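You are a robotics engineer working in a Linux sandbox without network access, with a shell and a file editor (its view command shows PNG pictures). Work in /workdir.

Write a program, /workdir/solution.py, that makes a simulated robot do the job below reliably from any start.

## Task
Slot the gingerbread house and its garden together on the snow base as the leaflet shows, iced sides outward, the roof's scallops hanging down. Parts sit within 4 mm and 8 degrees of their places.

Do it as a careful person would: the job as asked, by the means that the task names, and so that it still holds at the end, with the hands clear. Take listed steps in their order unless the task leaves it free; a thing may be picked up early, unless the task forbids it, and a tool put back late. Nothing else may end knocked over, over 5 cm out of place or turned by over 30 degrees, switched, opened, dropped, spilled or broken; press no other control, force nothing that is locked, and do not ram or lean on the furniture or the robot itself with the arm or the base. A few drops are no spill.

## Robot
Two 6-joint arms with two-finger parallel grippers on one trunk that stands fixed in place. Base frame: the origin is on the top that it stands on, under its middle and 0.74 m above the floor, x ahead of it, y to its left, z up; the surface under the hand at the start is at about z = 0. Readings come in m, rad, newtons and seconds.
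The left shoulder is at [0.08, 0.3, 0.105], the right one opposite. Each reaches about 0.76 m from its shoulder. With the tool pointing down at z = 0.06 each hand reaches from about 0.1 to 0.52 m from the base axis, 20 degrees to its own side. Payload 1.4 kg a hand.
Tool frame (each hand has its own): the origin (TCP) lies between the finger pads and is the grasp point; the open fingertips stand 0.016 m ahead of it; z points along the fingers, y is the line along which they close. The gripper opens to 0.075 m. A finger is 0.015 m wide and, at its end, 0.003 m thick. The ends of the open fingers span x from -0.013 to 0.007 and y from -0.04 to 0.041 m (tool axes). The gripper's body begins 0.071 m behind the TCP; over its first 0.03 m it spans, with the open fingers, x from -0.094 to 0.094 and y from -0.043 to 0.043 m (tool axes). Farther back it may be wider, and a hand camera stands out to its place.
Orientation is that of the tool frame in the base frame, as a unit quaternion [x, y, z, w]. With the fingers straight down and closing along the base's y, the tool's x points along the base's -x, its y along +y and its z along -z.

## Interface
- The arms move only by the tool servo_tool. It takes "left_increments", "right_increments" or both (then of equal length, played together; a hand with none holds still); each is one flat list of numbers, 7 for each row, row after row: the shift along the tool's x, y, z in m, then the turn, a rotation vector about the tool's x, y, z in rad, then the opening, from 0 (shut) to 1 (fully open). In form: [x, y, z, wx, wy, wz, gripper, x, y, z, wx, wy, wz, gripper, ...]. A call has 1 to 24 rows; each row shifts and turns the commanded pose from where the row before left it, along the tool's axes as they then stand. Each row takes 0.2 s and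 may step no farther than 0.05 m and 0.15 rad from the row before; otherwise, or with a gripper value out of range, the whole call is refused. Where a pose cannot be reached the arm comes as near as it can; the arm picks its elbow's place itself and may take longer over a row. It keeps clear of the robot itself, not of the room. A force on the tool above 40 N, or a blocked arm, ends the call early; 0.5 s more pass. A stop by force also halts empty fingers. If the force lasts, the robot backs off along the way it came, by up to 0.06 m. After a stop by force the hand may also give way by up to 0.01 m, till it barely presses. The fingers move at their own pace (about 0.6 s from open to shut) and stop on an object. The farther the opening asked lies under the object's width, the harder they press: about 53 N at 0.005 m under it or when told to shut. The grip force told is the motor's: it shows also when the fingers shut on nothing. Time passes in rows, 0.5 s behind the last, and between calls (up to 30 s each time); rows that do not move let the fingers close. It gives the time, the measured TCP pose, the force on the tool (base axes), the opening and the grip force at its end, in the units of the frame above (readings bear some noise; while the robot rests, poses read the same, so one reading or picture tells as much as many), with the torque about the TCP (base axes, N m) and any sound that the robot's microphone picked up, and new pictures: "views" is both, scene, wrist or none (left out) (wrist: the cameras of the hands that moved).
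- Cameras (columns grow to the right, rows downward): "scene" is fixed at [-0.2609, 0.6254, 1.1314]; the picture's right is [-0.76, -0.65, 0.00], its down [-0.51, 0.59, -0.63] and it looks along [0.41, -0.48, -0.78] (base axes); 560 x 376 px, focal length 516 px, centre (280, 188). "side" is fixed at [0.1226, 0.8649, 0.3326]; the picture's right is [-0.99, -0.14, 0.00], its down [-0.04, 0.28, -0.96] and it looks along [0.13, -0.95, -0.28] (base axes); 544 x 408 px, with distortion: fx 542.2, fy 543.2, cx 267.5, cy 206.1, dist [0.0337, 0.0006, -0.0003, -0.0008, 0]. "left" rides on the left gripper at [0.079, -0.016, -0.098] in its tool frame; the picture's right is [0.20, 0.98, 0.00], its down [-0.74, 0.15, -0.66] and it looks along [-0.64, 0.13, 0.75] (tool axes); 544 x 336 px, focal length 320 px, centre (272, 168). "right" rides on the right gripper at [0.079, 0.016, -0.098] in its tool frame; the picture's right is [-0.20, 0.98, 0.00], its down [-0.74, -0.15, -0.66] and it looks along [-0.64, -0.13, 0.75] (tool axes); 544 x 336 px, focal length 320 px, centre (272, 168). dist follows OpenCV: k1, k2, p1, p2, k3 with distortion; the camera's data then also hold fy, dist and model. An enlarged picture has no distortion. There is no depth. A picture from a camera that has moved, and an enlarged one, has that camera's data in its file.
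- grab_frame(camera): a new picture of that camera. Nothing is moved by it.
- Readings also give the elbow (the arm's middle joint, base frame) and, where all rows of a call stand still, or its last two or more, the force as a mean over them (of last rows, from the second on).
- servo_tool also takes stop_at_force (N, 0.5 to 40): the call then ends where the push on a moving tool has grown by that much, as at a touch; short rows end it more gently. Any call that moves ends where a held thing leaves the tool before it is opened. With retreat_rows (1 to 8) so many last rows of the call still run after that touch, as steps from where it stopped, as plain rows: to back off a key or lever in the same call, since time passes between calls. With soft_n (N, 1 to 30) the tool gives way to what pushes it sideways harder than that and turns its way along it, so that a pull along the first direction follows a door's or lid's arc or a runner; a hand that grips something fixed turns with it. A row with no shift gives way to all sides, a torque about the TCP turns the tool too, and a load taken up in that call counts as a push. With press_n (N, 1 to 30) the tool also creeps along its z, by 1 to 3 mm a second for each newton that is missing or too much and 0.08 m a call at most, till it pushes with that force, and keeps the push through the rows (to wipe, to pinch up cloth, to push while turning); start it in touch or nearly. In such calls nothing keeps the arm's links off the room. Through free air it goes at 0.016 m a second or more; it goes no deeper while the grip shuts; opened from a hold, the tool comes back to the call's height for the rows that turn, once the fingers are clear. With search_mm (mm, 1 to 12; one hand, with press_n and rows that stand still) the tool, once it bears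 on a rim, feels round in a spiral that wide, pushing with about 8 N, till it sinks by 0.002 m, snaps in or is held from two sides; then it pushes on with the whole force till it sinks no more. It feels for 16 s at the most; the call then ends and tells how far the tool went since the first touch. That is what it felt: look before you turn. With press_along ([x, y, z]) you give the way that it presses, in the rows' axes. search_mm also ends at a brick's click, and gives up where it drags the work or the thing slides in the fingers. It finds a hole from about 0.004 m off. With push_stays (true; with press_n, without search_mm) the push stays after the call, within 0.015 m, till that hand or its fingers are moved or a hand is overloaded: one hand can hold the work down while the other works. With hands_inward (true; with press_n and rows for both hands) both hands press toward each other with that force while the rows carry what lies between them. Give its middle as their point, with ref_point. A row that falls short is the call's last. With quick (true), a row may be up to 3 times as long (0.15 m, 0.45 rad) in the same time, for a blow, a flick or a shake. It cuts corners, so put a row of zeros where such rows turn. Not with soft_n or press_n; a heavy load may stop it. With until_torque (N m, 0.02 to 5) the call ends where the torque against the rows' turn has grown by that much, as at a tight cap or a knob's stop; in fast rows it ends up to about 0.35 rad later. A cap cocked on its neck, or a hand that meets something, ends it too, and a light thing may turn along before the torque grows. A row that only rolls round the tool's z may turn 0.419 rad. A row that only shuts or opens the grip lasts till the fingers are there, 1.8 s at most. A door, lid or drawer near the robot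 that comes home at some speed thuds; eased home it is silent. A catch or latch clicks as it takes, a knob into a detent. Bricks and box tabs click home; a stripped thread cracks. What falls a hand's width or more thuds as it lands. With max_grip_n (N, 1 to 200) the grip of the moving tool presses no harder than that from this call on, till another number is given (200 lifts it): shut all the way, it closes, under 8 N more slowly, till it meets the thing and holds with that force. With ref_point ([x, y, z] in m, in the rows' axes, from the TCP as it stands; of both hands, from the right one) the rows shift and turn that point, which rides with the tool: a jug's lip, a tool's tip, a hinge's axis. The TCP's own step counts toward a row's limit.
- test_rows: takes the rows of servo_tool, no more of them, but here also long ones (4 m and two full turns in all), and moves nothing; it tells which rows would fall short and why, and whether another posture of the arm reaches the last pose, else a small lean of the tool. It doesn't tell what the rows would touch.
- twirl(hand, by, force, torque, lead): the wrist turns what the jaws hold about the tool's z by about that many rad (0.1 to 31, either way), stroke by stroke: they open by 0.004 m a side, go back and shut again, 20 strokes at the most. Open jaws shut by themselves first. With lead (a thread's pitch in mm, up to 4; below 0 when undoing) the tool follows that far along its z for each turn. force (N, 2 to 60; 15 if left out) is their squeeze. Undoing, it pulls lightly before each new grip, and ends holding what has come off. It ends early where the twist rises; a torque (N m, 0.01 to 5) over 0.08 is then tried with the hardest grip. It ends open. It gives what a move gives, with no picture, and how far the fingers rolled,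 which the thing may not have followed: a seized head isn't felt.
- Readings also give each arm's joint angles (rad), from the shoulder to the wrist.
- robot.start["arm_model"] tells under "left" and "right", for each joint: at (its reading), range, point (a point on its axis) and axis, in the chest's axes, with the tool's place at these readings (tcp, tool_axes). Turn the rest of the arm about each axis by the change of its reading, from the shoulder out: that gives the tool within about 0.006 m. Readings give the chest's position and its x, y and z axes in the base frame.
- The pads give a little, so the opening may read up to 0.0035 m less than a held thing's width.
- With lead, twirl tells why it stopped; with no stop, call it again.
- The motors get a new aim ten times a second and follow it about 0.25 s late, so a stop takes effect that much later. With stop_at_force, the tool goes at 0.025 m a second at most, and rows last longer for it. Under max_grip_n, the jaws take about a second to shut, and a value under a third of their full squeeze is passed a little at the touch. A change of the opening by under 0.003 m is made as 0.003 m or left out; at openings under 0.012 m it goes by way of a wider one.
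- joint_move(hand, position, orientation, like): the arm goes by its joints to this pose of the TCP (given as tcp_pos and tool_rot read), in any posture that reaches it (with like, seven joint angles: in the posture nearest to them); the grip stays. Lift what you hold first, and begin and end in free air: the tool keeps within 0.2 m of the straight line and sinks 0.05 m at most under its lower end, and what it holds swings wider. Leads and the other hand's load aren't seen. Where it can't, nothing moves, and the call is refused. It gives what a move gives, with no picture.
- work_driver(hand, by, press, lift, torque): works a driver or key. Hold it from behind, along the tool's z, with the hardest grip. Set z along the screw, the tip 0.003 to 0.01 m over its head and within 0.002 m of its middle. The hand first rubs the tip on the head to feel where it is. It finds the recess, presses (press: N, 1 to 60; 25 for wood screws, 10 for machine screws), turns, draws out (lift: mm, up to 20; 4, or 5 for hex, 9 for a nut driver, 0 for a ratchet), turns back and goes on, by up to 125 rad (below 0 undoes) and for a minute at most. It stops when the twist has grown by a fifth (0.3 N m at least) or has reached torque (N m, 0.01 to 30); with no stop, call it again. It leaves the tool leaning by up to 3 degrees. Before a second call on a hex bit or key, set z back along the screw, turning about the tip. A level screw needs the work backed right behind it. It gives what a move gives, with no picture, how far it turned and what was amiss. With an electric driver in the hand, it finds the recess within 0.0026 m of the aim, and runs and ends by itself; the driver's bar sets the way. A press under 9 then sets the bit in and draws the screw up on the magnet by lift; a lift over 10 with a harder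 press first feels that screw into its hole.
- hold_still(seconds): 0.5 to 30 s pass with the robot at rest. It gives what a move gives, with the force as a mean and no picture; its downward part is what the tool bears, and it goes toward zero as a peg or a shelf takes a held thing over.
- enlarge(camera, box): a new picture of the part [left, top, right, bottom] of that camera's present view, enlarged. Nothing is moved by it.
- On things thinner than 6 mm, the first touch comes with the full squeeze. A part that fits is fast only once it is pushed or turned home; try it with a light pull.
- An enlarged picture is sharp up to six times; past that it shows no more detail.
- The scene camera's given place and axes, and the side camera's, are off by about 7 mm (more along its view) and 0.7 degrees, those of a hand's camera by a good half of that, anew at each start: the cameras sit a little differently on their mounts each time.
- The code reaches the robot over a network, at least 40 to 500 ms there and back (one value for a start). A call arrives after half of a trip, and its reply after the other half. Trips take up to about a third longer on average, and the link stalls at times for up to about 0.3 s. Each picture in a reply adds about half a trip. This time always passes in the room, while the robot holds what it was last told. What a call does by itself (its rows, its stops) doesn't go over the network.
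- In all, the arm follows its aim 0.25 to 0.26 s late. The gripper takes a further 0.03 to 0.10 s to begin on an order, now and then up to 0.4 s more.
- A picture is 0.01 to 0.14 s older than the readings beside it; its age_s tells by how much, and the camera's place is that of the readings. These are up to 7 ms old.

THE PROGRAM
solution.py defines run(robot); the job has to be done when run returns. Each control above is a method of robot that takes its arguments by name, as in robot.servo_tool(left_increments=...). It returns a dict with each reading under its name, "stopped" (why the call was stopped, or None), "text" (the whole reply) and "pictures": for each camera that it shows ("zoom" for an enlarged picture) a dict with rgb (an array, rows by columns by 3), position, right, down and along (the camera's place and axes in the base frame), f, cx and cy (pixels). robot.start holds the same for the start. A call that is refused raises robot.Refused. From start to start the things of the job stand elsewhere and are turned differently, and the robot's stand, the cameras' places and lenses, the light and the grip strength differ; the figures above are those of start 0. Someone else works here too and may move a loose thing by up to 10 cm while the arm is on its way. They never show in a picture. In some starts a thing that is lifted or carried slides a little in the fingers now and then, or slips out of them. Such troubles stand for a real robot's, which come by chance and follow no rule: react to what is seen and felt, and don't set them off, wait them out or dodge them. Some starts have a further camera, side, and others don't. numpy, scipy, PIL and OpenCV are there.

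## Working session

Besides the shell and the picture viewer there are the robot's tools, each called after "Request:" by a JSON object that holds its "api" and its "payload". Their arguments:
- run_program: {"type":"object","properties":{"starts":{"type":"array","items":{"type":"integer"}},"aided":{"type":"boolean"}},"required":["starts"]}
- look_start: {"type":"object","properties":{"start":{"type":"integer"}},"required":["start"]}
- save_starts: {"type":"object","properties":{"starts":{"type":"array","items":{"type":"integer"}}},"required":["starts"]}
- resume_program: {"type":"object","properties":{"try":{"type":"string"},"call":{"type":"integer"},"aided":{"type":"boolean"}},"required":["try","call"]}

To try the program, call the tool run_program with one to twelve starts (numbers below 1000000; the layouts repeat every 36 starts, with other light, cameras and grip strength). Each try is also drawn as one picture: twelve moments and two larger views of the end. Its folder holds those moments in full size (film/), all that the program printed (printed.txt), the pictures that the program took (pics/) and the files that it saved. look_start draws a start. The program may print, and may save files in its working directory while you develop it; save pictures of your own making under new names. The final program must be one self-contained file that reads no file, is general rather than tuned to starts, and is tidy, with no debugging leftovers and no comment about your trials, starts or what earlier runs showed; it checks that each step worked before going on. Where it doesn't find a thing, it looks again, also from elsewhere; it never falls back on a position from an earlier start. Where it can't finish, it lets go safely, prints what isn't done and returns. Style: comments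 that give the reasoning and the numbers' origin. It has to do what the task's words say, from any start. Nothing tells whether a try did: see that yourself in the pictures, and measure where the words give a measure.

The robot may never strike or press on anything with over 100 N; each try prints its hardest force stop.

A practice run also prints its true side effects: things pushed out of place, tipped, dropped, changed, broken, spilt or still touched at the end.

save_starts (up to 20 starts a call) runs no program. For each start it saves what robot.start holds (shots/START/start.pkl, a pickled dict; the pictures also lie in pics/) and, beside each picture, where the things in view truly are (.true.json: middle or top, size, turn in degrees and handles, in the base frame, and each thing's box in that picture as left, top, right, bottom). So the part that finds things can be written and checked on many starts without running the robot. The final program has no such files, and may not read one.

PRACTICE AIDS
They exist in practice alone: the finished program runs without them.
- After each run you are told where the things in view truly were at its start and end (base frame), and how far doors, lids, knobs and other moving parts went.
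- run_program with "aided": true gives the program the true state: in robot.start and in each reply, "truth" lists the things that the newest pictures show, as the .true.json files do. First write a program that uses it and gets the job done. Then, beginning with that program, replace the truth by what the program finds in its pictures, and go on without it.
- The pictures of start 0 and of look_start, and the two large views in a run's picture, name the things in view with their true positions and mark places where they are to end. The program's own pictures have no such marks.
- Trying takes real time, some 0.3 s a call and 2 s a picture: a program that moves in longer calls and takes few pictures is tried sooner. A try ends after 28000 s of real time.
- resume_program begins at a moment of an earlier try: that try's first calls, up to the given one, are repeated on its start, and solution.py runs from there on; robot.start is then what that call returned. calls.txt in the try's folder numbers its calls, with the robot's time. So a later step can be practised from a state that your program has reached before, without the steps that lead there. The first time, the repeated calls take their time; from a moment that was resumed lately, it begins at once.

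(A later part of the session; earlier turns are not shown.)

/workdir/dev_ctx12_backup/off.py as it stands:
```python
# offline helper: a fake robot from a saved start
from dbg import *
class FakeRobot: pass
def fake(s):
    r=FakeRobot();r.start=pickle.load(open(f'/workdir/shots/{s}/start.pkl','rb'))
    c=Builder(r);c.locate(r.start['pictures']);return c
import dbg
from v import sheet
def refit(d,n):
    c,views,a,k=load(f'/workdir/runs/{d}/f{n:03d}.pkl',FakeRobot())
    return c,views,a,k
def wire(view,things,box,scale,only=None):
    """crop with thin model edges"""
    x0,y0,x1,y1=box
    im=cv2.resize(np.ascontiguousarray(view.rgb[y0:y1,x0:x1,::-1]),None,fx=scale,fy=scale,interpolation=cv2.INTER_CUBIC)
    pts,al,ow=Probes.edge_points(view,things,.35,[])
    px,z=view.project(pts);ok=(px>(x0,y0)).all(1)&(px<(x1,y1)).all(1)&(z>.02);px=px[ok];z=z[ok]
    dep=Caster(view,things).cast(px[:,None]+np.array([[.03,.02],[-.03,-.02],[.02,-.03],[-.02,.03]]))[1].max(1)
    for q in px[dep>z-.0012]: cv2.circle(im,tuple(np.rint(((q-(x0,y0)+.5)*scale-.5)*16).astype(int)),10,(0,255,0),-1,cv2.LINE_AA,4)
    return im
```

```bash
cd /workdir/dev; cat job.py
```

```text
from cell import *
#--
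# ---------------------------------------------------------------------------------------------------------------
# The job: the leaflet's places, and how a part is taken, carried, slotted in and checked.
# ---------------------------------------------------------------------------------------------------------------
# The points of each kind of part (mm) that have to find their way into a slot, or over a peg.
TIPS = {kind: np.array([(0, -u, 0), (0, u, 0)]) / 1000
        for kind, u in dict(wall=70, roof=52, door=45, window=45, tree=14, man=14, fence=30, chimney=12, stick=0, gumdrop=0).items()}
TIPS['ridge'] = np.array([(-0.052, 0, 0), (0.052, 0, 0)])
SUNK = dict(stick=15, ridge=0, gumdrop=0, chimney=0)  # how deep (mm) a part sits in its rack; the plates by 9 mm
MESH = 0.03  # the height over its place at which a gable's slots reach the foot of the walls' slots
GRASPS = {kind: Grasps(kind) for kind in SKINS}
REGRIP = 1.5  # the cost of one more pick and place, on the scale of grasp_costs
CLEARINGS = [(245, -340), (310, -340), (280, -200), (420, 390)]  # bare spots on the mat (mm)
SEATED = [0.002, 0.002, 0.002, 0.03, 0.08, 0.03]  # the spread of a part that has just been let go
ASKEW = [screw((0, 0, 0.003, x, y, 0)) for x, y in ((0.75, 0), (-0.75, 0), (0, 0.75), (0, -0.75))]  # caught on a rim
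NUDGED = [0.0008, 0.0008, 0.0003, 0.005, 0.015, 0.01]  # and how far it may have been pushed since it was inspected


class Lost(Exception):
    """A part (the argument) is not where it was thought to be."""


class Place:
    """Where a part is to go. `entry`: the height above it (mm) at which the part has to find its slot.
    `anchors`: points in the part's frame (mm) and the places of the parts that take them. `over`: places that it shuts in."""

    def __init__(self, name, kind, T, entry, anchors=(), over=()):
        self.name, self.kind, self.T, self.anchors = name, kind, T, anchors
        self.entry, self.rise = entry / 1000, entry / 1000 + 0.014
        # From this height on the part is let go. In a plain slot it falls home by itself, where a push might snap it.
        self.near = 0.0055 if entry and not anchors else 0.004
        self.carriers = list(dict.fromkeys(place for _, place in anchors))
        self.needs = self.carriers + list(over)
        self.part = self.seen = None

    def ties(self):
        return [Tie(place.part, None, place.seen, NUDGED) for place in self.carriers]

    def goal(self):
        """The place, shifted and turned about the upright to where the parts that carry it truly stand."""
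        if not self.anchors or not all(place.part for place in self.carriers):
            return self.T
        drawn = move(self.T, np.array([point for point, place in self.anchors]) / 1000)
        true = np.array([move(place.part.T @ inv(place.T), p) for p, (_, place) in zip(drawn, self.anchors)])
        a, b = ((p - p.mean(0)) @ (1, 1j, 0) for p in (drawn, true))
        return shift(true.mean(0)) @ turn(2, np.angle(np.vdot(a, b))) @ shift(-drawn.mean(0)) @ self.T

    def holds(self, part, T=None):
        """Whether the part sits at its goal (or at T) as closely as the task asks: tips and middle within 4 mm, not tilted."""
        T, points = self.goal() if T is None else T, np.vstack([TIPS[self.kind], part.shape.middle])
        miss = np.linalg.norm(move(part.T @ GRASPS[self.kind].symmetries, points) - move(T, points), axis=2)
        return miss.max(1).min() < 0.004 and part.T[:3, 2] @ T[:3, 2] > np.cos(np.radians(7))


def leaflet():
    """The places, in the leaflet's order."""
    walls = [Place(f'{name} wall', 'wall', at(HOUSE_X, HOUSE_Y + 45 * s, SLOT_Z, -90 * s), 10) for name, s in SIDE.items()]
    gables = [Place(f'{kind} gable', kind, at(HOUSE_X + 52 * s, HOUSE_Y, SNOW_Z, 90 + 90 * s), 60,
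                    [((0, -45 * s, 35), walls[0]), ((0, 45 * s, 35), walls[1])]) for kind, s in (('window', 1), ('door', -1))]
    slope = shift(-LUG / 1000, 0, (SLOPE - LUG) / 1000) @ turn(1, np.pi / 4) @ shift(-0.0035, 0, 0)
    roofs = [Place(f'{name} roof', 'roof', at(HOUSE_X, HOUSE_Y, SNOW_Z, -90 * s) @ slope, 0,
                   [((0, 52 * s, 0), gables[0]), ((0, -52 * s, 0), gables[1])]) for name, s in SIDE.items()]
    top = SNOW_Z + SHOULDER
    ridge = Place('ridge', 'ridge', at(HOUSE_X, HOUSE_Y, top), 11.7, [((52, 0, 10), gables[0]), ((-52, 0, 10), gables[1])], roofs)
    sweets = [Place(name, name.split()[-1], at(HOUSE_X + x, HOUSE_Y, top + 8), 6, [((d, 0, 0), ridge) for d in (-9, 9)])
              for name, x in (('back gumdrop', 31), ('front gumdrop', -31), ('chimney', 0))]
    garden = [Place(name, name.split()[-1], at(x, HOUSE_Y + y, SLOT_Z), 10)
              for name, x, y in (('left stick', 302, 26), ('right stick', 302, -26), ('tree', 288, 72), ('man', 288, -72),
                                 ('left fence', 238, 60), ('right fence', 238, -60))]
    return walls + gables + roofs + [ridge] + sweets + garden


class Leg:
    """One pick and place. The part is held by its grasp c; `symmetry` tells which way round at either end."""

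    def __init__(self, arm, part, origin, place, c, symmetry):
        grasps = GRASPS[part.name]
        self.arm, self.part, self.origin, self.place = arm, part, origin, place
        self.grasp, self.end = grasps.poses[symmetry[0], c], place.goal() @ grasps.poses[symmetry[1], c]
        self.width, self.opening, self.back = grasps.width[c], grasps.opening[c], grasps.back[c]

    def likeness(self, tools):
        """How alike poses of this arm's tool are to the leg's ends: 1 at either, 0.15 from about 35 degrees or 0.17 m off."""
        off = [np.linalg.norm((tools - T) * (1, 1, 1, 5), axis=(-2, -1)) for T in (self.origin.T @ self.grasp, self.end)]
        return np.maximum(1 - np.min(off, 0), 0.15)


class Builder(Cell):
    def __init__(self, robot):
        super().__init__(robot)
        self.places = leaflet()
        self.lost = [self.unseen(kind) for kind in SWEETS]

    @staticmethod
    def unseen(kind):
        """A part that is yet to be found. The search for it begins in front of the right arm."""
        return Thing(kind, SHAPES[kind], at(330, -300, 0))

    def seek(self, part):
        """Finds a part anew. Its last place counts as taken till the search is over."""
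        likely = [part.T] + [place.T for place in (*self.places, *self.rests(part)) if place.kind == part.name]
        found = self.find(part, np.array(likely))
        self.parts = [other for other in self.parts if other is not part] + [part] * found

    def rests(self, part):
        """Free places where a part can be stood down to be gripped anew."""
        kind = part.name
        if kind in SWEETS:
            poses = [at(x, y, MAT_Z, yaw) for x, y in CLEARINGS for yaw in (0, 45)]
            if kind == 'chimney' and part.T[2, 2] < 0.5:  # one that lies may have to be turned round first
                poses += [at(x, y, MAT_Z + 10, yaw) @ turn(1, np.pi / 2) @ shift(0, 0, -0.018)
                          for x, y in CLEARINGS[:3] for yaw in range(0, 360, 90)]
        elif kind == 'ridge':  # across two of the long racks
            poses = [at(x, y, 21, yaw) for x, y in ((275, 230), (427, 230), (437, -190)) for yaw in (-25, 0, 25)]
        elif kind == 'stick':
            poses = [T for name, T in RACKED if name == kind]
        else:
            half = min(part.shape.high[1] * 1000, 75)
            poses = [at(x, y, RACK_Z, yaw) for x, y, length, slot in RACKS if slot > half for yaw in (0, 180)]
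        others = [other for other in self.parts if other is not part]
        return [Place('rest', kind, T, SUNK.get(kind, 9)) for T in poses if gaps(move(T, SKINS[kind]), np.zeros(1), others) > 0.002]

    def plan(self, part, place, rests=(), failed=(), strict=True):
        """The cost of the best way to get a part to its place by way of any rests, and that way's first leg.
        Whatever is like a leg that has `failed` costs more."""
        grasps, arms = GRASPS[part.name], list(self.arms.values())
        entry = place.entry * 1000 if self.is_near(part, place) else SUNK.get(part.name, 9)
        stops = [Place('origin', part.name, part.T, entry), place, *rests]

        def cost(arm, stop):
            tools = stop.goal() @ grasps.poses
            return (grasp_costs(arm, tools, grasps.back, grasps.opening, stop, self.fixtures(arm, part), strict)
                    + sum(leg.likeness(tools) for leg in failed if leg.arm is arm))
        costs = np.array([[cost(arm, stop) for arm in arms] for stop in stops])
        legs = costs.min(2)[:, None] + costs.min(2) + grasps.cost + REGRIP
        total, following = dijkstra(legs.min((2, 3)), indices=1, return_predecessors=True)
        if np.isinf(total[0]):
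            return np.inf, None
        stop = following[0]
        a, c = np.unravel_index(legs[0, stop].argmin(), legs.shape[2:])
        return total[0], Leg(arms[a], part, stops[0], stops[stop], c, costs[[0, stop], a, :, c].argmin(1))

    @staticmethod
    def is_near(part, place):
        return np.linalg.norm((part.T - place.T)[:3, 3] * (1, 1, 0.3)) < 0.025

    def spares(self, place):
        """The parts that could fill a place. One that sits badly in it comes before all others."""
        parts = [part for part in self.parts if part.name == place.kind and all(part is not other.part for other in self.places)]
        return [part for part in parts if self.is_near(part, place)] or parts

    def next_leg(self, place, failed):
        """The next pick and place toward filling this place, or None if there is no part or no way."""
        while self.lost:
            self.seek(self.lost[0])
            del self.lost[0]
        if not self.spares(place):
            self.snapshots = []
            self.seek(self.unseen(place.kind))
        ways = [self.plan(part, place, failed=failed) for part in self.spares(place)]
        # A regrip is thought about only if the straight way costs more than the regrip alone would, and a tight way last.
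        for strict, bearable in ((True, 2 * REGRIP + 1), (False, 1000)):
            if all(cost > bearable for cost, leg in ways):
                ways = [self.plan(part, place, self.rests(part), failed, strict) for part in self.spares(place)]
        return min(ways, key=lambda way: way[0])[1] if ways else None

    def aim(self, leg):
        """The tool's pose for the grasp. There is known to be room for it only near where it was planned."""
        T = leg.part.T @ leg.grasp
        off = twist(inv(leg.origin.T @ leg.grasp) @ T)
        if np.linalg.norm(off[:3]) + 0.06 * np.linalg.norm(off[3:]) > 0.009:
            raise Stopped('the part has moved')
        return T

    def approach(self, leg):
        """Brings the open hand in front of the part, and makes sure that the part is still there."""
        arm, part = leg.arm, leg.part
        ends = [part.T @ leg.grasp, leg.end]
        self.park(arm.partner, self.needs(arm, ends + [arm.withdrawn(T, leg.back) for T in ends]))
        arm.open_to(leg.opening)
        self.travel(arm, arm.joints(arm.withdrawn(ends[0], leg.back)))
        view = self.picture(arm.hand)
        # A plate that is seen edge-on shows little of itself, so only a vote against it counts.
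        least = 0.1 if part.name in SWEETS else -0.05
        if self.fit([view], self.resting(part)) < SEEN and self.likeness(part, [(view, self.hiders())]) < least:
            raise Lost(part)
        arm.settle(arm.withdrawn(self.aim(leg), leg.back), np.zeros(3), 0.002, 3)

    def take(self, leg):
        """Closes the fingers round the part with 3 to 7 N: gingerbread may snap from about 9 N on."""
        arm, part = leg.arm, leg.part
        arm.slide(self.aim(leg))
        if np.linalg.norm((arm.tool() - self.aim(leg))[:3, 3]) > 0.007:
            raise Stopped('the hand is held up')
        self.fit([self.picture(arm.hand)], self.resting(part))
        arm.settle(self.aim(leg), np.zeros(3), 0.0012)
        # Squeezes are in mm. A pinch varies by some tenths, so the same one gets a few tries before a harder one.
        # A gumdrop tapers, so it is felt for in steps. It and the stick are light, and need less force.
        if part.name in ('gumdrop', 'stick'):
            squeezes, least = (1.1, 1.5, 2, 2, 2.5, 3), 1.8
        elif leg.width < 0.0075:
            squeezes, least = (0.5, 0.5, 0.5, 0.5, 0.8, 0.8), 3.5
        else:
            squeezes, least = (1.1, 1.1, 1.1, 1.1, 1.4, 1.4), 2.8
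        for squeeze in squeezes:
            if arm.pinch(leg.width, squeeze / 1000) > least:
                break
            arm.open_to(leg.opening)
        else:
            raise Lost(part)
        # The pads centre the part and turn it flat between them.
        off = twist(inv(arm.tool()) @ part.T @ leg.grasp) * (1, 0, 1, 0, 1, 0)
        arm.held, arm.seat = part, screw(off) @ inv(leg.grasp)

    @contextmanager
    def holding(self, leg):
        """Grips a part. Whatever happens then, the hand ends open and drawn back."""
        arm, self.snapshots = leg.arm, []
        self.approach(leg)
        try:
            self.take(leg)
            yield
        finally:
            self.scenery()
            arm.held = None
            arm.open_to(leg.opening)
            with suppress(NoWay):
                arm.slide(arm.withdrawn(arm.tool(), leg.back))

    def lift(self, leg):
        """Draws the held part out of its slot. One that leans there comes out along its own height, and a loose one
        is drawn away from whatever it lies beside."""
        arm, part = leg.arm, leg.part
        up = part.T[:3, 2] if part.T[2, 2] > 0.97 else np.array([0, 0, 1])
        if part.name in SWEETS and not leg.origin.entry:
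            ups = up + 0.3 * np.array([(0, 0, 0), (1, 0, 0), (-1, 0, 0), (0, 1, 0), (0, -1, 0)])
            halfway = arm.joints(shift(0.007 * ups) @ arm.tool())
            up = ups[np.nan_to_num(clearance(arm, halfway, arm.opening, self.obstacles(arm), arm.load(), 0.003)).argmax()]
        clear = shift(leg.origin.rise * up) @ arm.tool()
        for _ in range(3):
            with suppress(Stopped):
                return arm.slide(clear)
            if arm.squeeze < 1:
                break
        arm.held = None
        raise Lost(part)

    def pictures(self, arm, points):
        """The working hand's view, and the other's: whole, to tell where it is, and enlarged."""
        views = [self.picture(arm.hand), self.picture(arm.partner.hand, points)]
        return views + [self.picture(arm.partner.hand)] if views[1].f > 1.1 * arm.partner.lens['f'] else views

    def look(self, arm, place, slip=0.001, touching=False):
        """Sees how the held part sits in the fingers, where it may slide by about `slip` and swivel, and how it stands to
        its place. That takes both hands' cameras, as one alone can't tell a slide along its line of sight."""
        self.scenery()
        part = arm.held
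        views = self.pictures(arm, np.vstack([move(T, SKINS[part.name]) for T in (part.T, place.goal())]))
        focus = Tie(part, arm.body, arm.seat, [slip, 0.0003, slip, 0.004, 20 * slip, 0.004], inv(arm.seat))
        share = self.fit(views, focus, place.ties(), arm if touching else None, turn(1, np.array([-0.5, 0.5])))
        if share < SEEN and arm.squeeze < 1:
            raise Lost(part)
        return share

    def bring(self, leg, place, again):
        """Carries the held part over its place and brings the other hand's camera to watch from the side.
        If the part shows badly from there, or this is done `again`, chance picks another side."""
        arm, goal, skin = leg.arm, place.goal(), SKINS[place.kind]
        tool = goal @ inv(arm.seat)
        blockers = self.needs(arm, [tool, arm.withdrawn(tool, leg.back)])
        with suppress(Stopped):
            self.park(arm.partner, blockers)
        self.travel(arm, arm.joints(shift(0, 0, place.rise) @ tool))
        sight = goal[:3, 3] - (tool @ arm.eye)[:3, 3]
        aside = np.array([sight[1], -sight[0], 0]) / np.hypot(*sight[:2])
        # To be seen: the part's foot as it enters, and the lower end of its body, which the fingers may hide.
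        points = [move(shift(0, 0, height) @ goal, skin[skin[:, 2] < top]) for height, top in ((place.entry + 0.004, 0.001), (place.rise, 0.03))]
        points = np.vstack([group[::len(group) // 10 + 1] for group in points])
        for chance in (0.4 * again, 0.4, 0.6):
            facings = np.array([aside, -aside]) + (0, 0, 0.6) + RANDOM.uniform(-1, 1, (2, 3)) * chance + (0, 0, chance)
            self.watch(arm.partner, points, facings, blockers)
            if self.look(arm, place, 0.002) > 0.4:
                return

    @staticmethod
    def misses(arm, place):
        """How far the tips of the held part are beside their places, and how far above them."""
        tips = TIPS[place.kind]
        x, y, z = (move(arm.tool() @ arm.seat, tips) - move(place.goal(), tips)).T
        return np.hypot(x, y), z

    @staticmethod
    def above(arm, place, height):
        """The tool's pose that holds the part at this height over its place."""
        return shift(0, 0, height) @ place.goal() @ inv(arm.seat)

    def insert(self, arm, place):
        """Gets the held part into its slot. It won't slide in from the rim, so a miss means a new aim."""
        entry = place.entry
        for _ in range(4):
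            with suppress(Stopped):
                hover = self.above(arm, place, entry + 0.007)
                arm.slide(hover)
                arm.settle(hover, arm.seat[:3, 3], 0.002, 3)
                arm.relax()
                for _ in range(2):
                    self.look(arm, place)
                    arm.align(self.above(arm, place, entry), move(arm.seat, TIPS[place.kind]), 0.0004)
                arm.dip(self.misses(arm, place)[1].max() - max(entry - 0.006, -0.001), arm.seat[:3, 3])
                self.look(arm, place, touching=True)
                aside, heights = self.misses(arm, place)
                # Being lower than the rim proves the aim. Without a slot, the aim itself has to be seen.
                entered = heights.max() < max(entry - 0.0015, place.near) and (entry or aside.max() < 0.0017)
                if entered and (entry < MESH or self.mesh(arm, place)) and self.lower(arm, place):
                    return True
        arm.slide(self.above(arm, place, place.rise))
        return False

    def mesh(self, arm, place):
        """A gable has to find the walls' slots once more, half way down. There is no room for a run-up in there,
        so the aim is mended by nudges."""
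        point = move(arm.seat, (0, 0, 0.016))
        for _ in range(4):
            arm.slide(self.above(arm, place, MESH + 0.007), 0.002)
            self.look(arm, place, touching=True)
            arm.settle(self.above(arm, place, max(self.misses(arm, place)[1].mean(), MESH + 0.003)), point, 0.0008)
            arm.dip(self.misses(arm, place)[1].max() - MESH + 0.008, point)
            self.look(arm, place, touching=True)
            if self.misses(arm, place)[1].max() < MESH - 0.004:
                return True
        return False

    def lower(self, arm, place):
        """Takes the part nearly home, in stages that are too short to press hard if it catches."""
        last = np.inf
        while (heights := self.misses(arm, place)[1]).max() > place.near:
            if heights.max() > last - 0.001:
                return False
            last = heights.max()
            arm.slide(self.above(arm, place, max(heights.min() - 0.011, 0.001)), 0.002)
            self.look(arm, place, touching=True)
        return True

    def deliver(self, leg):
        """Puts the held part in its place. If that fails it goes back where it came from, or to a rest."""
        arm, part = leg.arm, leg.part
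        symmetries = GRASPS[part.name].symmetries
        for count, place in enumerate((leg.place, leg.place, leg.origin, leg.origin, *self.rests(part)[:3])):
            with suppress(Stopped):
                costs = grasp_costs(arm, place.goal() @ symmetries @ inv(arm.seat), leg.back, leg.opening, place,
                                    self.fixtures(arm, part), strict=False)
                if np.isfinite(costs.min()):
                    arm.seat = arm.seat @ inv(symmetries[costs.argmin()])
                    self.bring(leg, place, count > 0)
                    if self.insert(arm, place):
                        return place
        # The last resort is to lower it till it nearly touches whatever is below.
        poses = shift(np.outer(np.arange(0, 0.4, 0.002), (0, 0, -1))) @ arm.tool()
        q = arm.joints(poses)
        q = q[np.cumprod(slack(q) > 0) > 0]
        arm.slide(poses[np.cumprod(clearance(arm, q[1:], arm.opening, self.obstacles(arm), arm.load()) > 0.001).sum()])
        raise Stopped('the part could not be put anywhere')

    def carry(self, leg):
        """Carries out a leg, and tells where the part was put."""
        with self.holding(leg):
            self.lift(leg)
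            place = self.deliver(leg)
        leg.part.T = place.goal()
        return place

    def inspect(self, arm, place):
        """Sees where a part has come to rest, with both cameras as they stand, and from closer if that isn't convincing."""
        part = place.part
        share = self.fit(self.pictures(arm, move(part.T, SKINS[part.name])), Tie(part, None, part.T, SEATED), place.ties())
        for seen in [place] + place.carriers:
            seen.seen = seen.part.T
        if share < SEEN or not place.holds(part):
            self.confirm(place)

    def confirm(self, place):
        """Takes a second opinion. A part that was felt to go in counts as placed unless the pictures speak against it."""
        part, self.snapshots = place.part, []
        self.study(part.name, part.T)
        part.T = place.goal() if place.holds(part) else part.T
        focus = Tie(part, None, part.T, SEATED, shift(part.shape.middle))
        if self.polish(focus, self.snapshots, ASKEW if part.name in SWEETS else ()) > SEEN:
            place.seen = part.T
            place.part = part if place.holds(part) else None
        elif self.likeness(part, self.snapshots) < -0.05:
            place.part = None
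            raise Lost(part)
        else:
            part.T = place.seen = place.goal()

    @contextmanager
    def trying(self, step):
        """Tells of a step that fails, and lets the work go on."""
        try:
            yield
        except Lost as lost:
            part, self.snapshots = lost.args[0], []
            print(f'{step}: the {part.name} is not where it should be')
            self.lost.append(part)
        except (Stopped, self.robot.Refused, ValueError) as trouble:  # the last comes from a fit that breaks down
            print(f'{step}: {trouble}')

    def fill(self, place):
        """A place takes one to three legs if all goes well; the others are for what goes wrong."""
        failed = []
        for _ in range(8):
            with self.trying(place.name):
                leg = self.next_leg(place, failed[1:])  # a single failure may be bad luck
                if not leg:
                    print(f'{place.name}: no part was found that a hand can take there')
                    return
                failed.append(leg)
                end = self.carry(leg)
                if end is place:
                    place.part, place.seen = leg.part, leg.part.T
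                    self.inspect(leg.arm, place)
                elif end is leg.place:
                    failed.pop()
            if place.part or len(failed) > 4:
                return

    def review(self):
        """Looks at the work from all round, since a later step may have upset an earlier one."""
        self.snapshots = []
        corners = np.array([(0.24, -0.05, 0.03), (0.24, 0.1, 0.03), (0.45, 0.025, 0.16)])
        for arm in self.arms.values():
            self.park(arm.partner)
            for facing in ((-1, 0.4 * SIDE[arm.hand], 1), (0.1, SIDE[arm.hand], 0.9)):
                self.snapshot(arm, corners, [facing], (0.27, 0.4))
        overview = self.snapshots
        for place in self.places:
            if part := place.part:
                with self.trying(place.name):
                    share = self.polish(Tie(part, None, part.T, NUDGED), overview)
                    if not place.holds(part) or share < SEEN and self.likeness(part, overview) < -0.05:
                        self.confirm(place)
                    place.seen = part.T

    def straighten(self, place):
        """The gables have play in the walls, and stay leaning once their load is off their feet. The ridge, gripped
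        where it is and drawn back along its length, takes them along. Tells whether that was called for."""
        ridge = place.part
        if not ridge or abs((ridge.T - place.T)[0, 3]) < 0.0025:
            return False
        leg = self.plan(ridge, Place(place.name, place.kind, place.T, 0))[1]
        if not leg:
            raise NoWay('no hand can get at the ridge')
        with self.holding(leg):
            upright = shift((place.T - ridge.T)[0, 3], 0, 0) @ leg.arm.tool()
            leg.arm.slide(upright, 0.001)
            leg.arm.settle(upright, np.zeros(3), 0.001, 3)
        for rider in self.places:
            if rider.part and place in rider.carriers:
                rider.part.T = rider.goal()
        return True

    def is_open(self, place):
        """Whether a place is empty, all that it needs is there, and nothing has been built on it."""
        built_on = any(other.part and place in other.needs for other in self.places)
        return not place.part and not built_on and all(need.part for need in place.needs)

    def build(self):
        self.wake()
        with self.trying('survey'):
            self.survey()
        ridge, = (place for place in self.places if place.kind == 'ridge')
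        for rounds_left in (3, 2, 1, 0):
            for place in self.places:
                if self.is_open(place):
                    self.fill(place)
            with self.trying('review'):
                self.review()
                if rounds_left and self.straighten(ridge):
                    continue
                if not any(map(self.is_open, self.places)):
                    return


def run(robot):
    builder = Builder(robot)
    with builder.trying('start'):
        builder.build()
        for arm in builder.arms.values():
            with builder.trying('parking'):
                builder.park(arm)
    undone = [place.name for place in builder.places if not (place.part and place.holds(place.part, place.T))]
    print('Not done: ' + ', '.join(undone) if undone else 'The house and its garden stand.')
```

```bash
cd /workdir; cat /tmp/pin3.py; cat /tmp/q5.py; cat dev/x_grip056.py
```

```text
import pickle,glob,sys,numpy as np,collections
out=collections.defaultdict(list)
for d in sorted(glob.glob('/workdir/runs/0*_start*')):
    if not any(d.split('/')[-1].startswith(a) for a in sys.argv[1:]): continue
    try: L=pickle.load(open(d+'/calls.pkl','rb'))
    except: continue
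    prev=None;pk=None
    for i,(n,name,k,r) in enumerate(L):
        if name=='servo_tool':
            h='left' if 'left_increments' in k else 'right';rows=np.reshape(k[h+'_increments'],(-1,7))
            if len(rows)==2 and abs(rows[0,2]-.0002)<1e-9 and abs(rows[0,0])+abs(rows[0,3])==0 and rows[0,6]*75>12 and 'pinch' in open(d+'/log.txt').read(200000):
                a=rows[:,6]*75
                nxt=[x for x in L[i+1:i+6] if x[1]=='servo_tool'][:1]
                out[round(a[0]/3)].append('%s %4d from %.1f ask %.1f/%.1f -> %.1f F%4.1f dt %.2f prev %s next %s'%(d.split('/')[-1].replace('_start',' '),n,prev[h+'_opening']*1e3,a[0],a[1],r[h+'_opening']*1e3,r[h+'_finger_force'],r['t']-lastt,pk,'%.1f/%.1f'%(nxt[0][3][h+'_opening']*1e3,nxt[0][3][h+'_finger_force']) if nxt else ''))
            prev=r;pk=len(rows)
        else: pk=name[:4]
        if 't' in r: lastt=r['t']
for k in sorted(out):
    print('\n'.join(out[k]));print()
import sys,warnings,glob; sys.path.insert(0,'/workdir/dev'); warnings.simplefilter('ignore')
from off import *
def series(d):
    L=pickle.load(open(f'/workdir/runs/{d}/calls.pkl','rb'));cmd={};out=[]
    for n,name,k,r in L:
        if name!='servo_tool': continue
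        h=list(k)[0].split('_')[0];M=pose(Rot.from_quat(r[h+'_tool_rot']).as_matrix(),r[h+'_tcp_pos'])
        o='left' if h=='right' else 'right'
        if not cmd:
            st=pickle.load(open(f'/workdir/shots/{d.split("start")[1]}/start.pkl','rb'))
            cmd={x:pose(Rot.from_quat(st[x+'_tool_rot']).as_matrix(),st[x+'_tcp_pos']) for x in SIDE}
        rows=np.reshape(list(k.values())[0],(-1,7))
        for row in rows: cmd[h]=cmd[h]@screw(row[:6])
        qc=inverse_kinematics(h,cmd[h]);q=inverse_kinematics(h,M)
        out.append((n,h,len(rows),q,qc,np.array(r[h+'_wrist_force']),r['text']))
        if r['stopped'] or 'out of reach' in r['text']: cmd[h]=M
    return out
if __name__=='__main__':
    np.set_printoptions(precision=2)
    for n,h,m,q,qc,F,t in series(sys.argv[1]):
        if h==sys.argv[4] and int(sys.argv[2])<=n<=int(sys.argv[3]): print(n,m,q,np.rint((qc-q)*1e3).astype(int),F)
from dbg import *
#--
LIMIT[0]=5000
def main(robot):
    b=Builder(robot);b.wake();b.survey();arm=b.arms['right']
    T=at(420,-345,32)@DOWN
    arm.open_to(.045);b.travel(arm,arm.joints(arm.withdrawn(T,.045)));b.fit([b.picture('right')]);arm.slide(T);arm.settle(T,np.zeros(3));arm.relax()
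    def rows(*a,still=False):
        r=robot.servo_tool(right_increments=[float(v) for k,mm in enumerate(a) for v in (0,0,0 if still else .0002*(-1)**k*(1 if k<len(a)//2*2 else 0),0,0,0,mm/75)])
        return r['right_opening']*1e3,r['right_finger_force']
    rows(20,20,still=True);arm.read(robot.last);arm.command=arm.measured;arm.relax
    W=28.0
    def series(name,f,n=14): print(name,' '.join(f(k) for k in range(n)))
    def s1(k,far=14,under=.8):
        p,_=rows(W+far+.3*(k%3),still=True);aim=p+round(W-under-p);o,F=rows(aim+.1,aim+1.4);return '%.0f'%F
    series('cur',s1,30)
    series('far30',lambda k:s1(k,30),30)
    series('near5',lambda k:s1(k,5),30)
    def s2(k,far):
        p,_=rows(W+far+.3*(k%3),still=True);a=W-.08*k+.3;o,F=rows(a,a);return '%.1f>%.1f/%.0f'%(a,o,F)
    series('single14',lambda k:s2(k,14),24)
    series('single4',lambda k:s2(k,4),24)
    rows(45,still=True)
run=guarded(main)
```

```bash
cd /workdir; python3 /tmp/pin3.py 04 05 | cut -c1-130 | awk 'NF' | tail -120
```

```text
051 1  907 from 34.0 ask 19.0/20.3 -> 19.2 F 0.1 dt 1.50 prev 3 next 34.0/0.1
051 1  909 from 34.0 ask 18.0/19.3 -> 18.0 F 0.1 dt 1.50 prev 3 next 34.0/0.1
051 16  520 from 32.5 ask 16.5/17.8 -> 16.8 F 2.6 dt 1.10 prev 1 next 16.8/2.0
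051 16  561 from 31.6 ask 16.6/17.9 -> 16.8 F 1.1 dt 1.20 prev 1 next 31.6/0.2
051 16  563 from 31.6 ask 16.6/17.9 -> 16.8 F 0.6 dt 5.80 prev 3 next 31.8/0.2
051 16  615 from 32.3 ask 17.3/18.6 -> 17.4 F 0.0 dt 1.20 prev 1 next 32.3/0.2
051 16  667 from 31.9 ask 16.9/18.2 -> 17.1 F 1.6 dt 1.20 prev 1 next 32.1/0.0
051 16  671 from 32.5 ask 16.5/17.8 -> 16.7 F 1.4 dt 1.20 prev 3 next 31.6/0.0
051 16  719 from 32.3 ask 19.3/20.6 -> 19.9 F 3.2 dt 1.50 prev grab next 33.9/0.1
051 16  721 from 33.9 ask 18.9/20.2 -> 19.7 F 5.4 dt 1.20 prev 3 next 19.7/5.8
051 2  497 from 31.8 ask 16.8/18.1 -> 16.8 F 0.1 dt 1.30 prev 1 next 31.8/0.0
051 2  499 from 31.8 ask 16.8/18.1 -> 16.8 F 0.0 dt 1.60 prev 3 next 31.8/0.1
051 2  556 from 32.3 ask 17.3/18.6 -> 17.4 F 0.1 dt 1.30 prev 1 next 32.3/0.0
051 2  617 from 32.3 ask 19.3/20.6 -> 19.9 F 2.9 dt 1.30 prev 1 next 33.9/0.1
051 2  619 from 33.9 ask 18.9/20.2 -> 19.7 F 4.4 dt 1.30 prev 3 next 19.7/4.8
051 4  542 from 31.7 ask 16.7/18.0 -> 17.4 F 3.8 dt 1.30 prev 1 next 16.7/1.4
051 4  580 from 31.9 ask 16.9/18.2 -> 17.2 F 1.7 dt 1.30 prev 1 next 32.1/0.1
051 4  625 from 31.7 ask 16.7/18.0 -> 16.7 F 0.7 dt 1.30 prev 1 next 31.7/0.1
051 4  627 from 31.7 ask 16.7/18.0 -> 16.7 F 0.2 dt 1.30 prev 3 next 31.9/0.1
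051 4  683 from 34.3 ask 19.3/20.6 -> 19.6 F15.2 dt 1.30 prev 1 next 19.6/15.3
051 5  540 from 31.9 ask 16.9/18.2 -> 17.0 F 0.4 dt 1.20 prev 1 next 32.1/0.1
051 5  581 from 32.4 ask 17.4/18.7 -> 17.3 F 0.0 dt 1.30 prev 1 next 32.4/0.2
051 5  633 from 32.4 ask 17.4/18.7 -> 17.3 F 0.1 dt 1.20 prev 1 next 32.4/0.0
051 5  695 from 32.1 ask 17.1/18.4 -> 17.0 F 0.0 dt 1.30 prev 1 next 32.1/0.0
051 5  761 from 31.9 ask 16.9/18.2 -> 17.0 F 0.7 dt 1.40 prev 1 next 31.6/0.1
051 5  763 from 31.6 ask 16.6/17.9 -> 16.7 F 0.8 dt 5.90 prev 3 next 31.3/0.1
051 5  812 from 35.1 ask 19.1/20.4 -> 20.0 F 4.1 dt 1.20 prev 1 next 20.0/4.4
054 0  550 from 31.7 ask 16.8/18.1 -> 16.9 F 1.8 dt 1.80 prev grab next 31.9/0.1
054 0  552 from 31.9 ask 17.0/18.3 -> 17.1 F 1.2 dt 1.30 prev 3 next 32.0/0.0
054 0  595 from 32.6 ask 16.7/18.0 -> 16.7 F 1.5 dt 1.30 prev 1 next 31.9/0.1
054 0  597 from 31.9 ask 17.0/18.3 -> 16.9 F 0.6 dt 1.00 prev 3 next 32.0/0.0
054 0  647 from 32.6 ask 16.7/18.0 -> 16.6 F 0.6 dt 1.90 prev grab next 31.7/0.0
054 0  649 from 31.7 ask 16.8/18.1 -> 16.7 F 0.2 dt 1.20 prev 3 next 31.7/0.1
054 0  694 from 32.4 ask 17.5/18.8 -> 17.5 F 0.1 dt 1.20 prev 1 next 32.4/0.0
054 0  696 from 32.4 ask 16.5/17.8 -> 16.6 F 1.1 dt 1.30 prev 3 next 31.5/0.1
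054 0  749 from 32.2 ask 19.3/20.6 -> 20.5 F 0.1 dt 1.70 prev 1 next 33.5/0.1
054 0  753 from 33.5 ask 18.6/19.9 -> 18.5 F 0.0 dt 1.30 prev 3 next 33.5/0.0
054 0  755 from 33.5 ask 18.6/19.9 -> 18.5 F 0.0 dt 1.30 prev 3 next 33.5/0.0
054 0  757 from 33.5 ask 18.6/19.9 -> 18.5 F 0.1 dt 1.20 prev 3 next 33.5/0.1
054 0  759 from 33.5 ask 18.6/19.9 -> 18.5 F 0.0 dt 1.30 prev 3 next 33.5/0.1
054 1  604 from 31.8 ask 16.9/18.2 -> 16.8 F 0.0 dt 1.50 prev 1 next 31.8/0.0
054 1  606 from 31.8 ask 16.9/18.2 -> 16.8 F 0.3 dt 1.50 prev 3 next 31.8/0.0
054 1  655 from 31.8 ask 16.9/18.2 -> 16.8 F 0.0 dt 1.50 prev 1 next 31.8/0.0
054 1  657 from 31.8 ask 16.9/18.2 -> 16.8 F 0.1 dt 1.50 prev 3 next 31.8/0.0
054 1  708 from 31.8 ask 16.9/18.2 -> 17.0 F 1.1 dt 1.50 prev 1 next 32.0/0.2
054 1  754 from 32.4 ask 17.5/18.8 -> 17.6 F 0.1 dt 1.50 prev 1 next 32.4/0.0
054 1  756 from 32.4 ask 16.5/17.8 -> 16.8 F 1.4 dt 1.70 prev 3 next 31.8/0.1
054 1  804 from 32.4 ask 19.5/20.8 -> 20.0 F 3.1 dt 1.50 prev 1 next 20.0/3.4
054 16  490 from 32.5 ask 16.6/17.9 -> 16.7 F 0.8 dt 1.20 prev 1 next 31.6/0.1
054 16  492 from 31.6 ask 16.7/18.0 -> 16.7 F 0.5 dt 1.20 prev 3 next 31.6/0.0
054 16  533 from 32.2 ask 17.3/18.6 -> 17.4 F 0.1 dt 1.20 prev 1 next 32.2/0.0
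054 16  578 from 31.6 ask 16.7/18.0 -> 16.8 F 1.0 dt 1.20 prev 1 next 31.8/0.0
054 16  580 from 31.8 ask 16.9/18.2 -> 16.8 F 0.4 dt 1.20 prev 3 next 31.8/0.1
054 16  627 from 31.8 ask 16.9/18.2 -> 17.1 F 1.4 dt 1.20 prev 1 next 32.1/0.0
054 16  679 from 34.0 ask 19.1/20.4 -> 19.7 F 5.2 dt 1.30 prev 3 next 19.7/5.2
054 6  553 from 31.9 ask 17.0/18.3 -> 17.1 F 0.9 dt 1.90 prev grab next 32.2/0.0
054 6  599 from 31.6 ask 16.7/18.0 -> 16.8 F 2.4 dt 1.20 prev 1 next 16.8/2.5
054 6  655 from 31.6 ask 16.7/18.0 -> 17.1 F 2.5 dt 1.60 prev 1 next 17.1/3.0
054 6  707 from 33.9 ask 19.0/20.3 -> 19.6 F16.5 dt 1.70 prev 1 next 19.6/17.3
054 6 1150 from 31.9 ask 17.0/18.3 -> 17.1 F 1.9 dt 1.20 prev 1 next 17.1/1.5
054 6 1187 from 32.2 ask 17.3/18.6 -> 17.1 F 0.1 dt 1.30 prev 1 next 32.2/0.0
058 10 1009 from 33.7 ask 18.9/20.1 -> 19.8 F 5.5 dt 1.40 prev 1 next 19.8/5.1
058 10 1058 from 34.7 ask 18.9/20.1 -> 19.8 F 6.2 dt 1.40 prev 1 next 19.8/6.4
058 11  718 from 34.4 ask 18.9/19.7 -> 19.7 F 6.5 dt 1.20 prev 1 next 19.7/6.0
058 11  766 from 33.7 ask 18.9/20.1 -> 19.9 F 5.8 dt 1.20 prev 1 next 19.9/5.7
058 12  724 from 33.7 ask 18.9/20.1 -> 20.0 F 6.6 dt 1.20 prev 1 next 20.0/7.2
058 12  770 from 34.8 ask 18.9/20.1 -> 20.0 F 6.7 dt 1.20 prev 1 next 20.0/6.6
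058 8  724 from 33.4 ask 18.9/20.3 -> 19.8 F 6.0 dt 1.40 prev 1 next 19.8/6.7
051 1  901 from 33.6 ask 19.6/20.9 -> 22.0 F 0.0 dt 2.60 prev 1 next 34.0/0.1
054 0  751 from 33.5 ask 19.6/20.9 -> 19.4 F 0.0 dt 1.30 prev 3 next 33.5/0.1
054 16  677 from 34.7 ask 19.8/21.1 -> 20.0 F 2.0 dt 1.50 prev grab next 34.0/0.0
041 4  427 from 49.9 ask 34.9/36.2 -> 35.9 F 4.4 dt 1.30 prev 1 next 49.7/0.1
041 4  429 from 49.7 ask 34.7/36.0 -> 35.9 F 5.5 dt 1.30 prev 3 next 35.9/5.7
050 16  476 from 49.8 ask 35.8/37.1 -> 36.0 F 0.7 dt 1.20 prev 1 next 50.0/0.1
050 16  478 from 50.0 ask 35.0/36.3 -> 35.7 F 4.1 dt 1.20 prev 3 next 35.7/4.2
050 2  404 from 49.8 ask 35.8/37.1 -> 36.0 F 1.0 dt 1.00 prev 1 next 50.0/0.1
050 2  406 from 50.0 ask 35.0/36.3 -> 35.8 F 3.9 dt 1.20 prev 3 next 35.8/4.5
050 2  440 from 49.8 ask 35.8/37.1 -> 36.0 F 1.0 dt 1.30 prev 1 next 50.0/0.1
050 2  442 from 50.0 ask 35.0/36.3 -> 35.8 F 4.5 dt 1.30 prev 3 next 35.8/4.7
050 2  480 from 49.8 ask 35.8/37.1 -> 36.0 F 0.7 dt 1.20 prev 1 next 50.0/0.1
050 2  482 from 50.0 ask 35.0/36.3 -> 35.8 F 4.6 dt 1.20 prev 3 next 35.8/4.4
050 2  519 from 49.8 ask 35.8/37.1 -> 36.0 F 0.8 dt 1.20 prev 1 next 50.0/0.0
050 2  521 from 50.0 ask 35.0/36.3 -> 35.8 F 4.4 dt 1.20 prev 3 next 35.8/4.0
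050 2  554 from 49.8 ask 35.8/37.1 -> 36.0 F 0.9 dt 1.30 prev 1 next 50.0/0.0
050 2  556 from 50.0 ask 35.0/36.3 -> 35.8 F 4.8 dt 1.50 prev 3 next 35.8/4.3
050 2  587 from 49.8 ask 35.8/37.1 -> 36.0 F 1.3 dt 1.30 prev 1 next 50.0/0.0
050 2  589 from 50.0 ask 35.0/36.3 -> 35.8 F 4.3 dt 1.30 prev 3 next 35.8/4.8
050 2  622 from 49.8 ask 35.8/37.1 -> 36.0 F 1.1 dt 1.20 prev 1 next 50.0/0.1
050 2  624 from 50.0 ask 35.0/36.3 -> 35.8 F 4.2 dt 1.20 prev 3 next 35.8/3.9
050 2  655 from 49.8 ask 35.8/37.1 -> 36.0 F 1.8 dt 1.20 prev 1 next 50.0/0.0
050 2  657 from 50.0 ask 35.0/36.3 -> 35.8 F 5.1 dt 1.20 prev 3 next 35.8/4.5
051 0  496 from 49.9 ask 34.9/36.2 -> 35.6 F14.5 dt 1.50 prev 1 next 35.6/14.8
051 1  502 from 49.8 ask 35.8/37.1 -> 36.0 F 1.0 dt 6.10 prev 1 next 50.0/0.2
051 1  504 from 50.0 ask 35.0/36.3 -> 35.2 F14.1 dt 1.50 prev 3 next 35.2/14.2
051 16  462 from 49.8 ask 35.8/37.1 -> 36.0 F 0.8 dt 1.20 prev 1 next 50.0/0.0
051 16  464 from 50.0 ask 35.0/36.3 -> 35.7 F 4.3 dt 1.20 prev 3 next 35.7/4.3
051 2  409 from 49.8 ask 35.8/37.1 -> 36.0 F 0.9 dt 1.30 prev 1 next 50.0/0.0
051 2  411 from 50.0 ask 35.0/36.3 -> 35.8 F 5.2 dt 1.30 prev 3 next 35.8/4.0
051 2  454 from 50.0 ask 35.0/36.3 -> 35.7 F 3.9 dt 1.20 prev 1 next 35.7/3.5
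051 4  484 from 49.9 ask 34.9/36.2 -> 35.9 F 5.0 dt 1.30 prev 1 next 35.9/5.2
051 5  480 from 49.7 ask 35.7/37.0 -> 35.9 F 0.6 dt 5.90 prev 1 next 50.0/0.1
051 5  482 from 50.0 ask 35.0/36.3 -> 35.9 F 4.0 dt 1.30 prev 3 next 35.9/4.7
054 0  501 from 49.9 ask 35.0/36.3 -> 35.8 F 5.0 dt 1.30 prev 1 next 35.8/5.4
054 1  550 from 49.8 ask 35.9/37.2 -> 36.0 F 0.4 dt 1.50 prev 1 next 50.0/0.0
054 1  552 from 50.0 ask 35.1/36.4 -> 35.2 F13.6 dt 1.50 prev 3 next 35.2/14.4
054 16  436 from 49.8 ask 35.9/37.2 -> 36.0 F 0.7 dt 1.20 prev 1 next 50.0/0.0
054 16  438 from 50.0 ask 35.1/36.4 -> 35.8 F 5.0 dt 1.20 prev 3 next 35.8/5.0
054 6  506 from 49.8 ask 35.9/37.2 -> 36.1 F 1.1 dt 1.20 prev 1 next 50.1/0.0
054 6  508 from 50.1 ask 35.2/36.5 -> 35.8 F 5.5 dt 1.30 prev 3 next 35.8/5.2
058 10  600 from 49.8 ask 34.9/36.1 -> 35.6 F 3.6 dt 1.50 prev 1 next 35.6/4.0
058 11  510 from 49.8 ask 34.9/36.1 -> 35.6 F 4.9 dt 1.10 prev 1 next 35.6/4.2
058 12  545 from 50.0 ask 34.9/36.3 -> 35.5 F 3.8 dt 1.20 prev 1 next 35.5/4.1
058 13  530 from 49.8 ask 34.9/36.1 -> 36.3 F 0.0 dt 1.90 prev 1 next 50.2/0.1
058 13  532 from 50.2 ask 34.9/36.3 -> 35.4 F 0.0 dt 1.40 prev 3 next 50.2/0.0
058 13  534 from 50.2 ask 34.9/36.3 -> 35.4 F 0.2 dt 1.40 prev 3 next 50.2/0.0
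058 13  536 from 50.2 ask 34.9/36.3 -> 35.4 F 0.1 dt 1.30 prev 3 next 50.2/0.0
058 13  538 from 50.2 ask 34.6/35.6 -> 34.2 F 0.1 dt 1.30 prev 3 next 50.2/0.1
058 13  540 from 50.2 ask 34.6/35.6 -> 34.2 F 0.0 dt 1.10 prev 3 next 50.2/0.1
058 3  590 from 49.9 ask 34.9/36.2 -> 35.6 F 4.3 dt 1.00 prev 1 next 35.6/4.2
058 8  576 from 49.8 ask 34.9/36.1 -> 35.7 F 3.7 dt 1.30 prev 1 next 35.7/3.7
```

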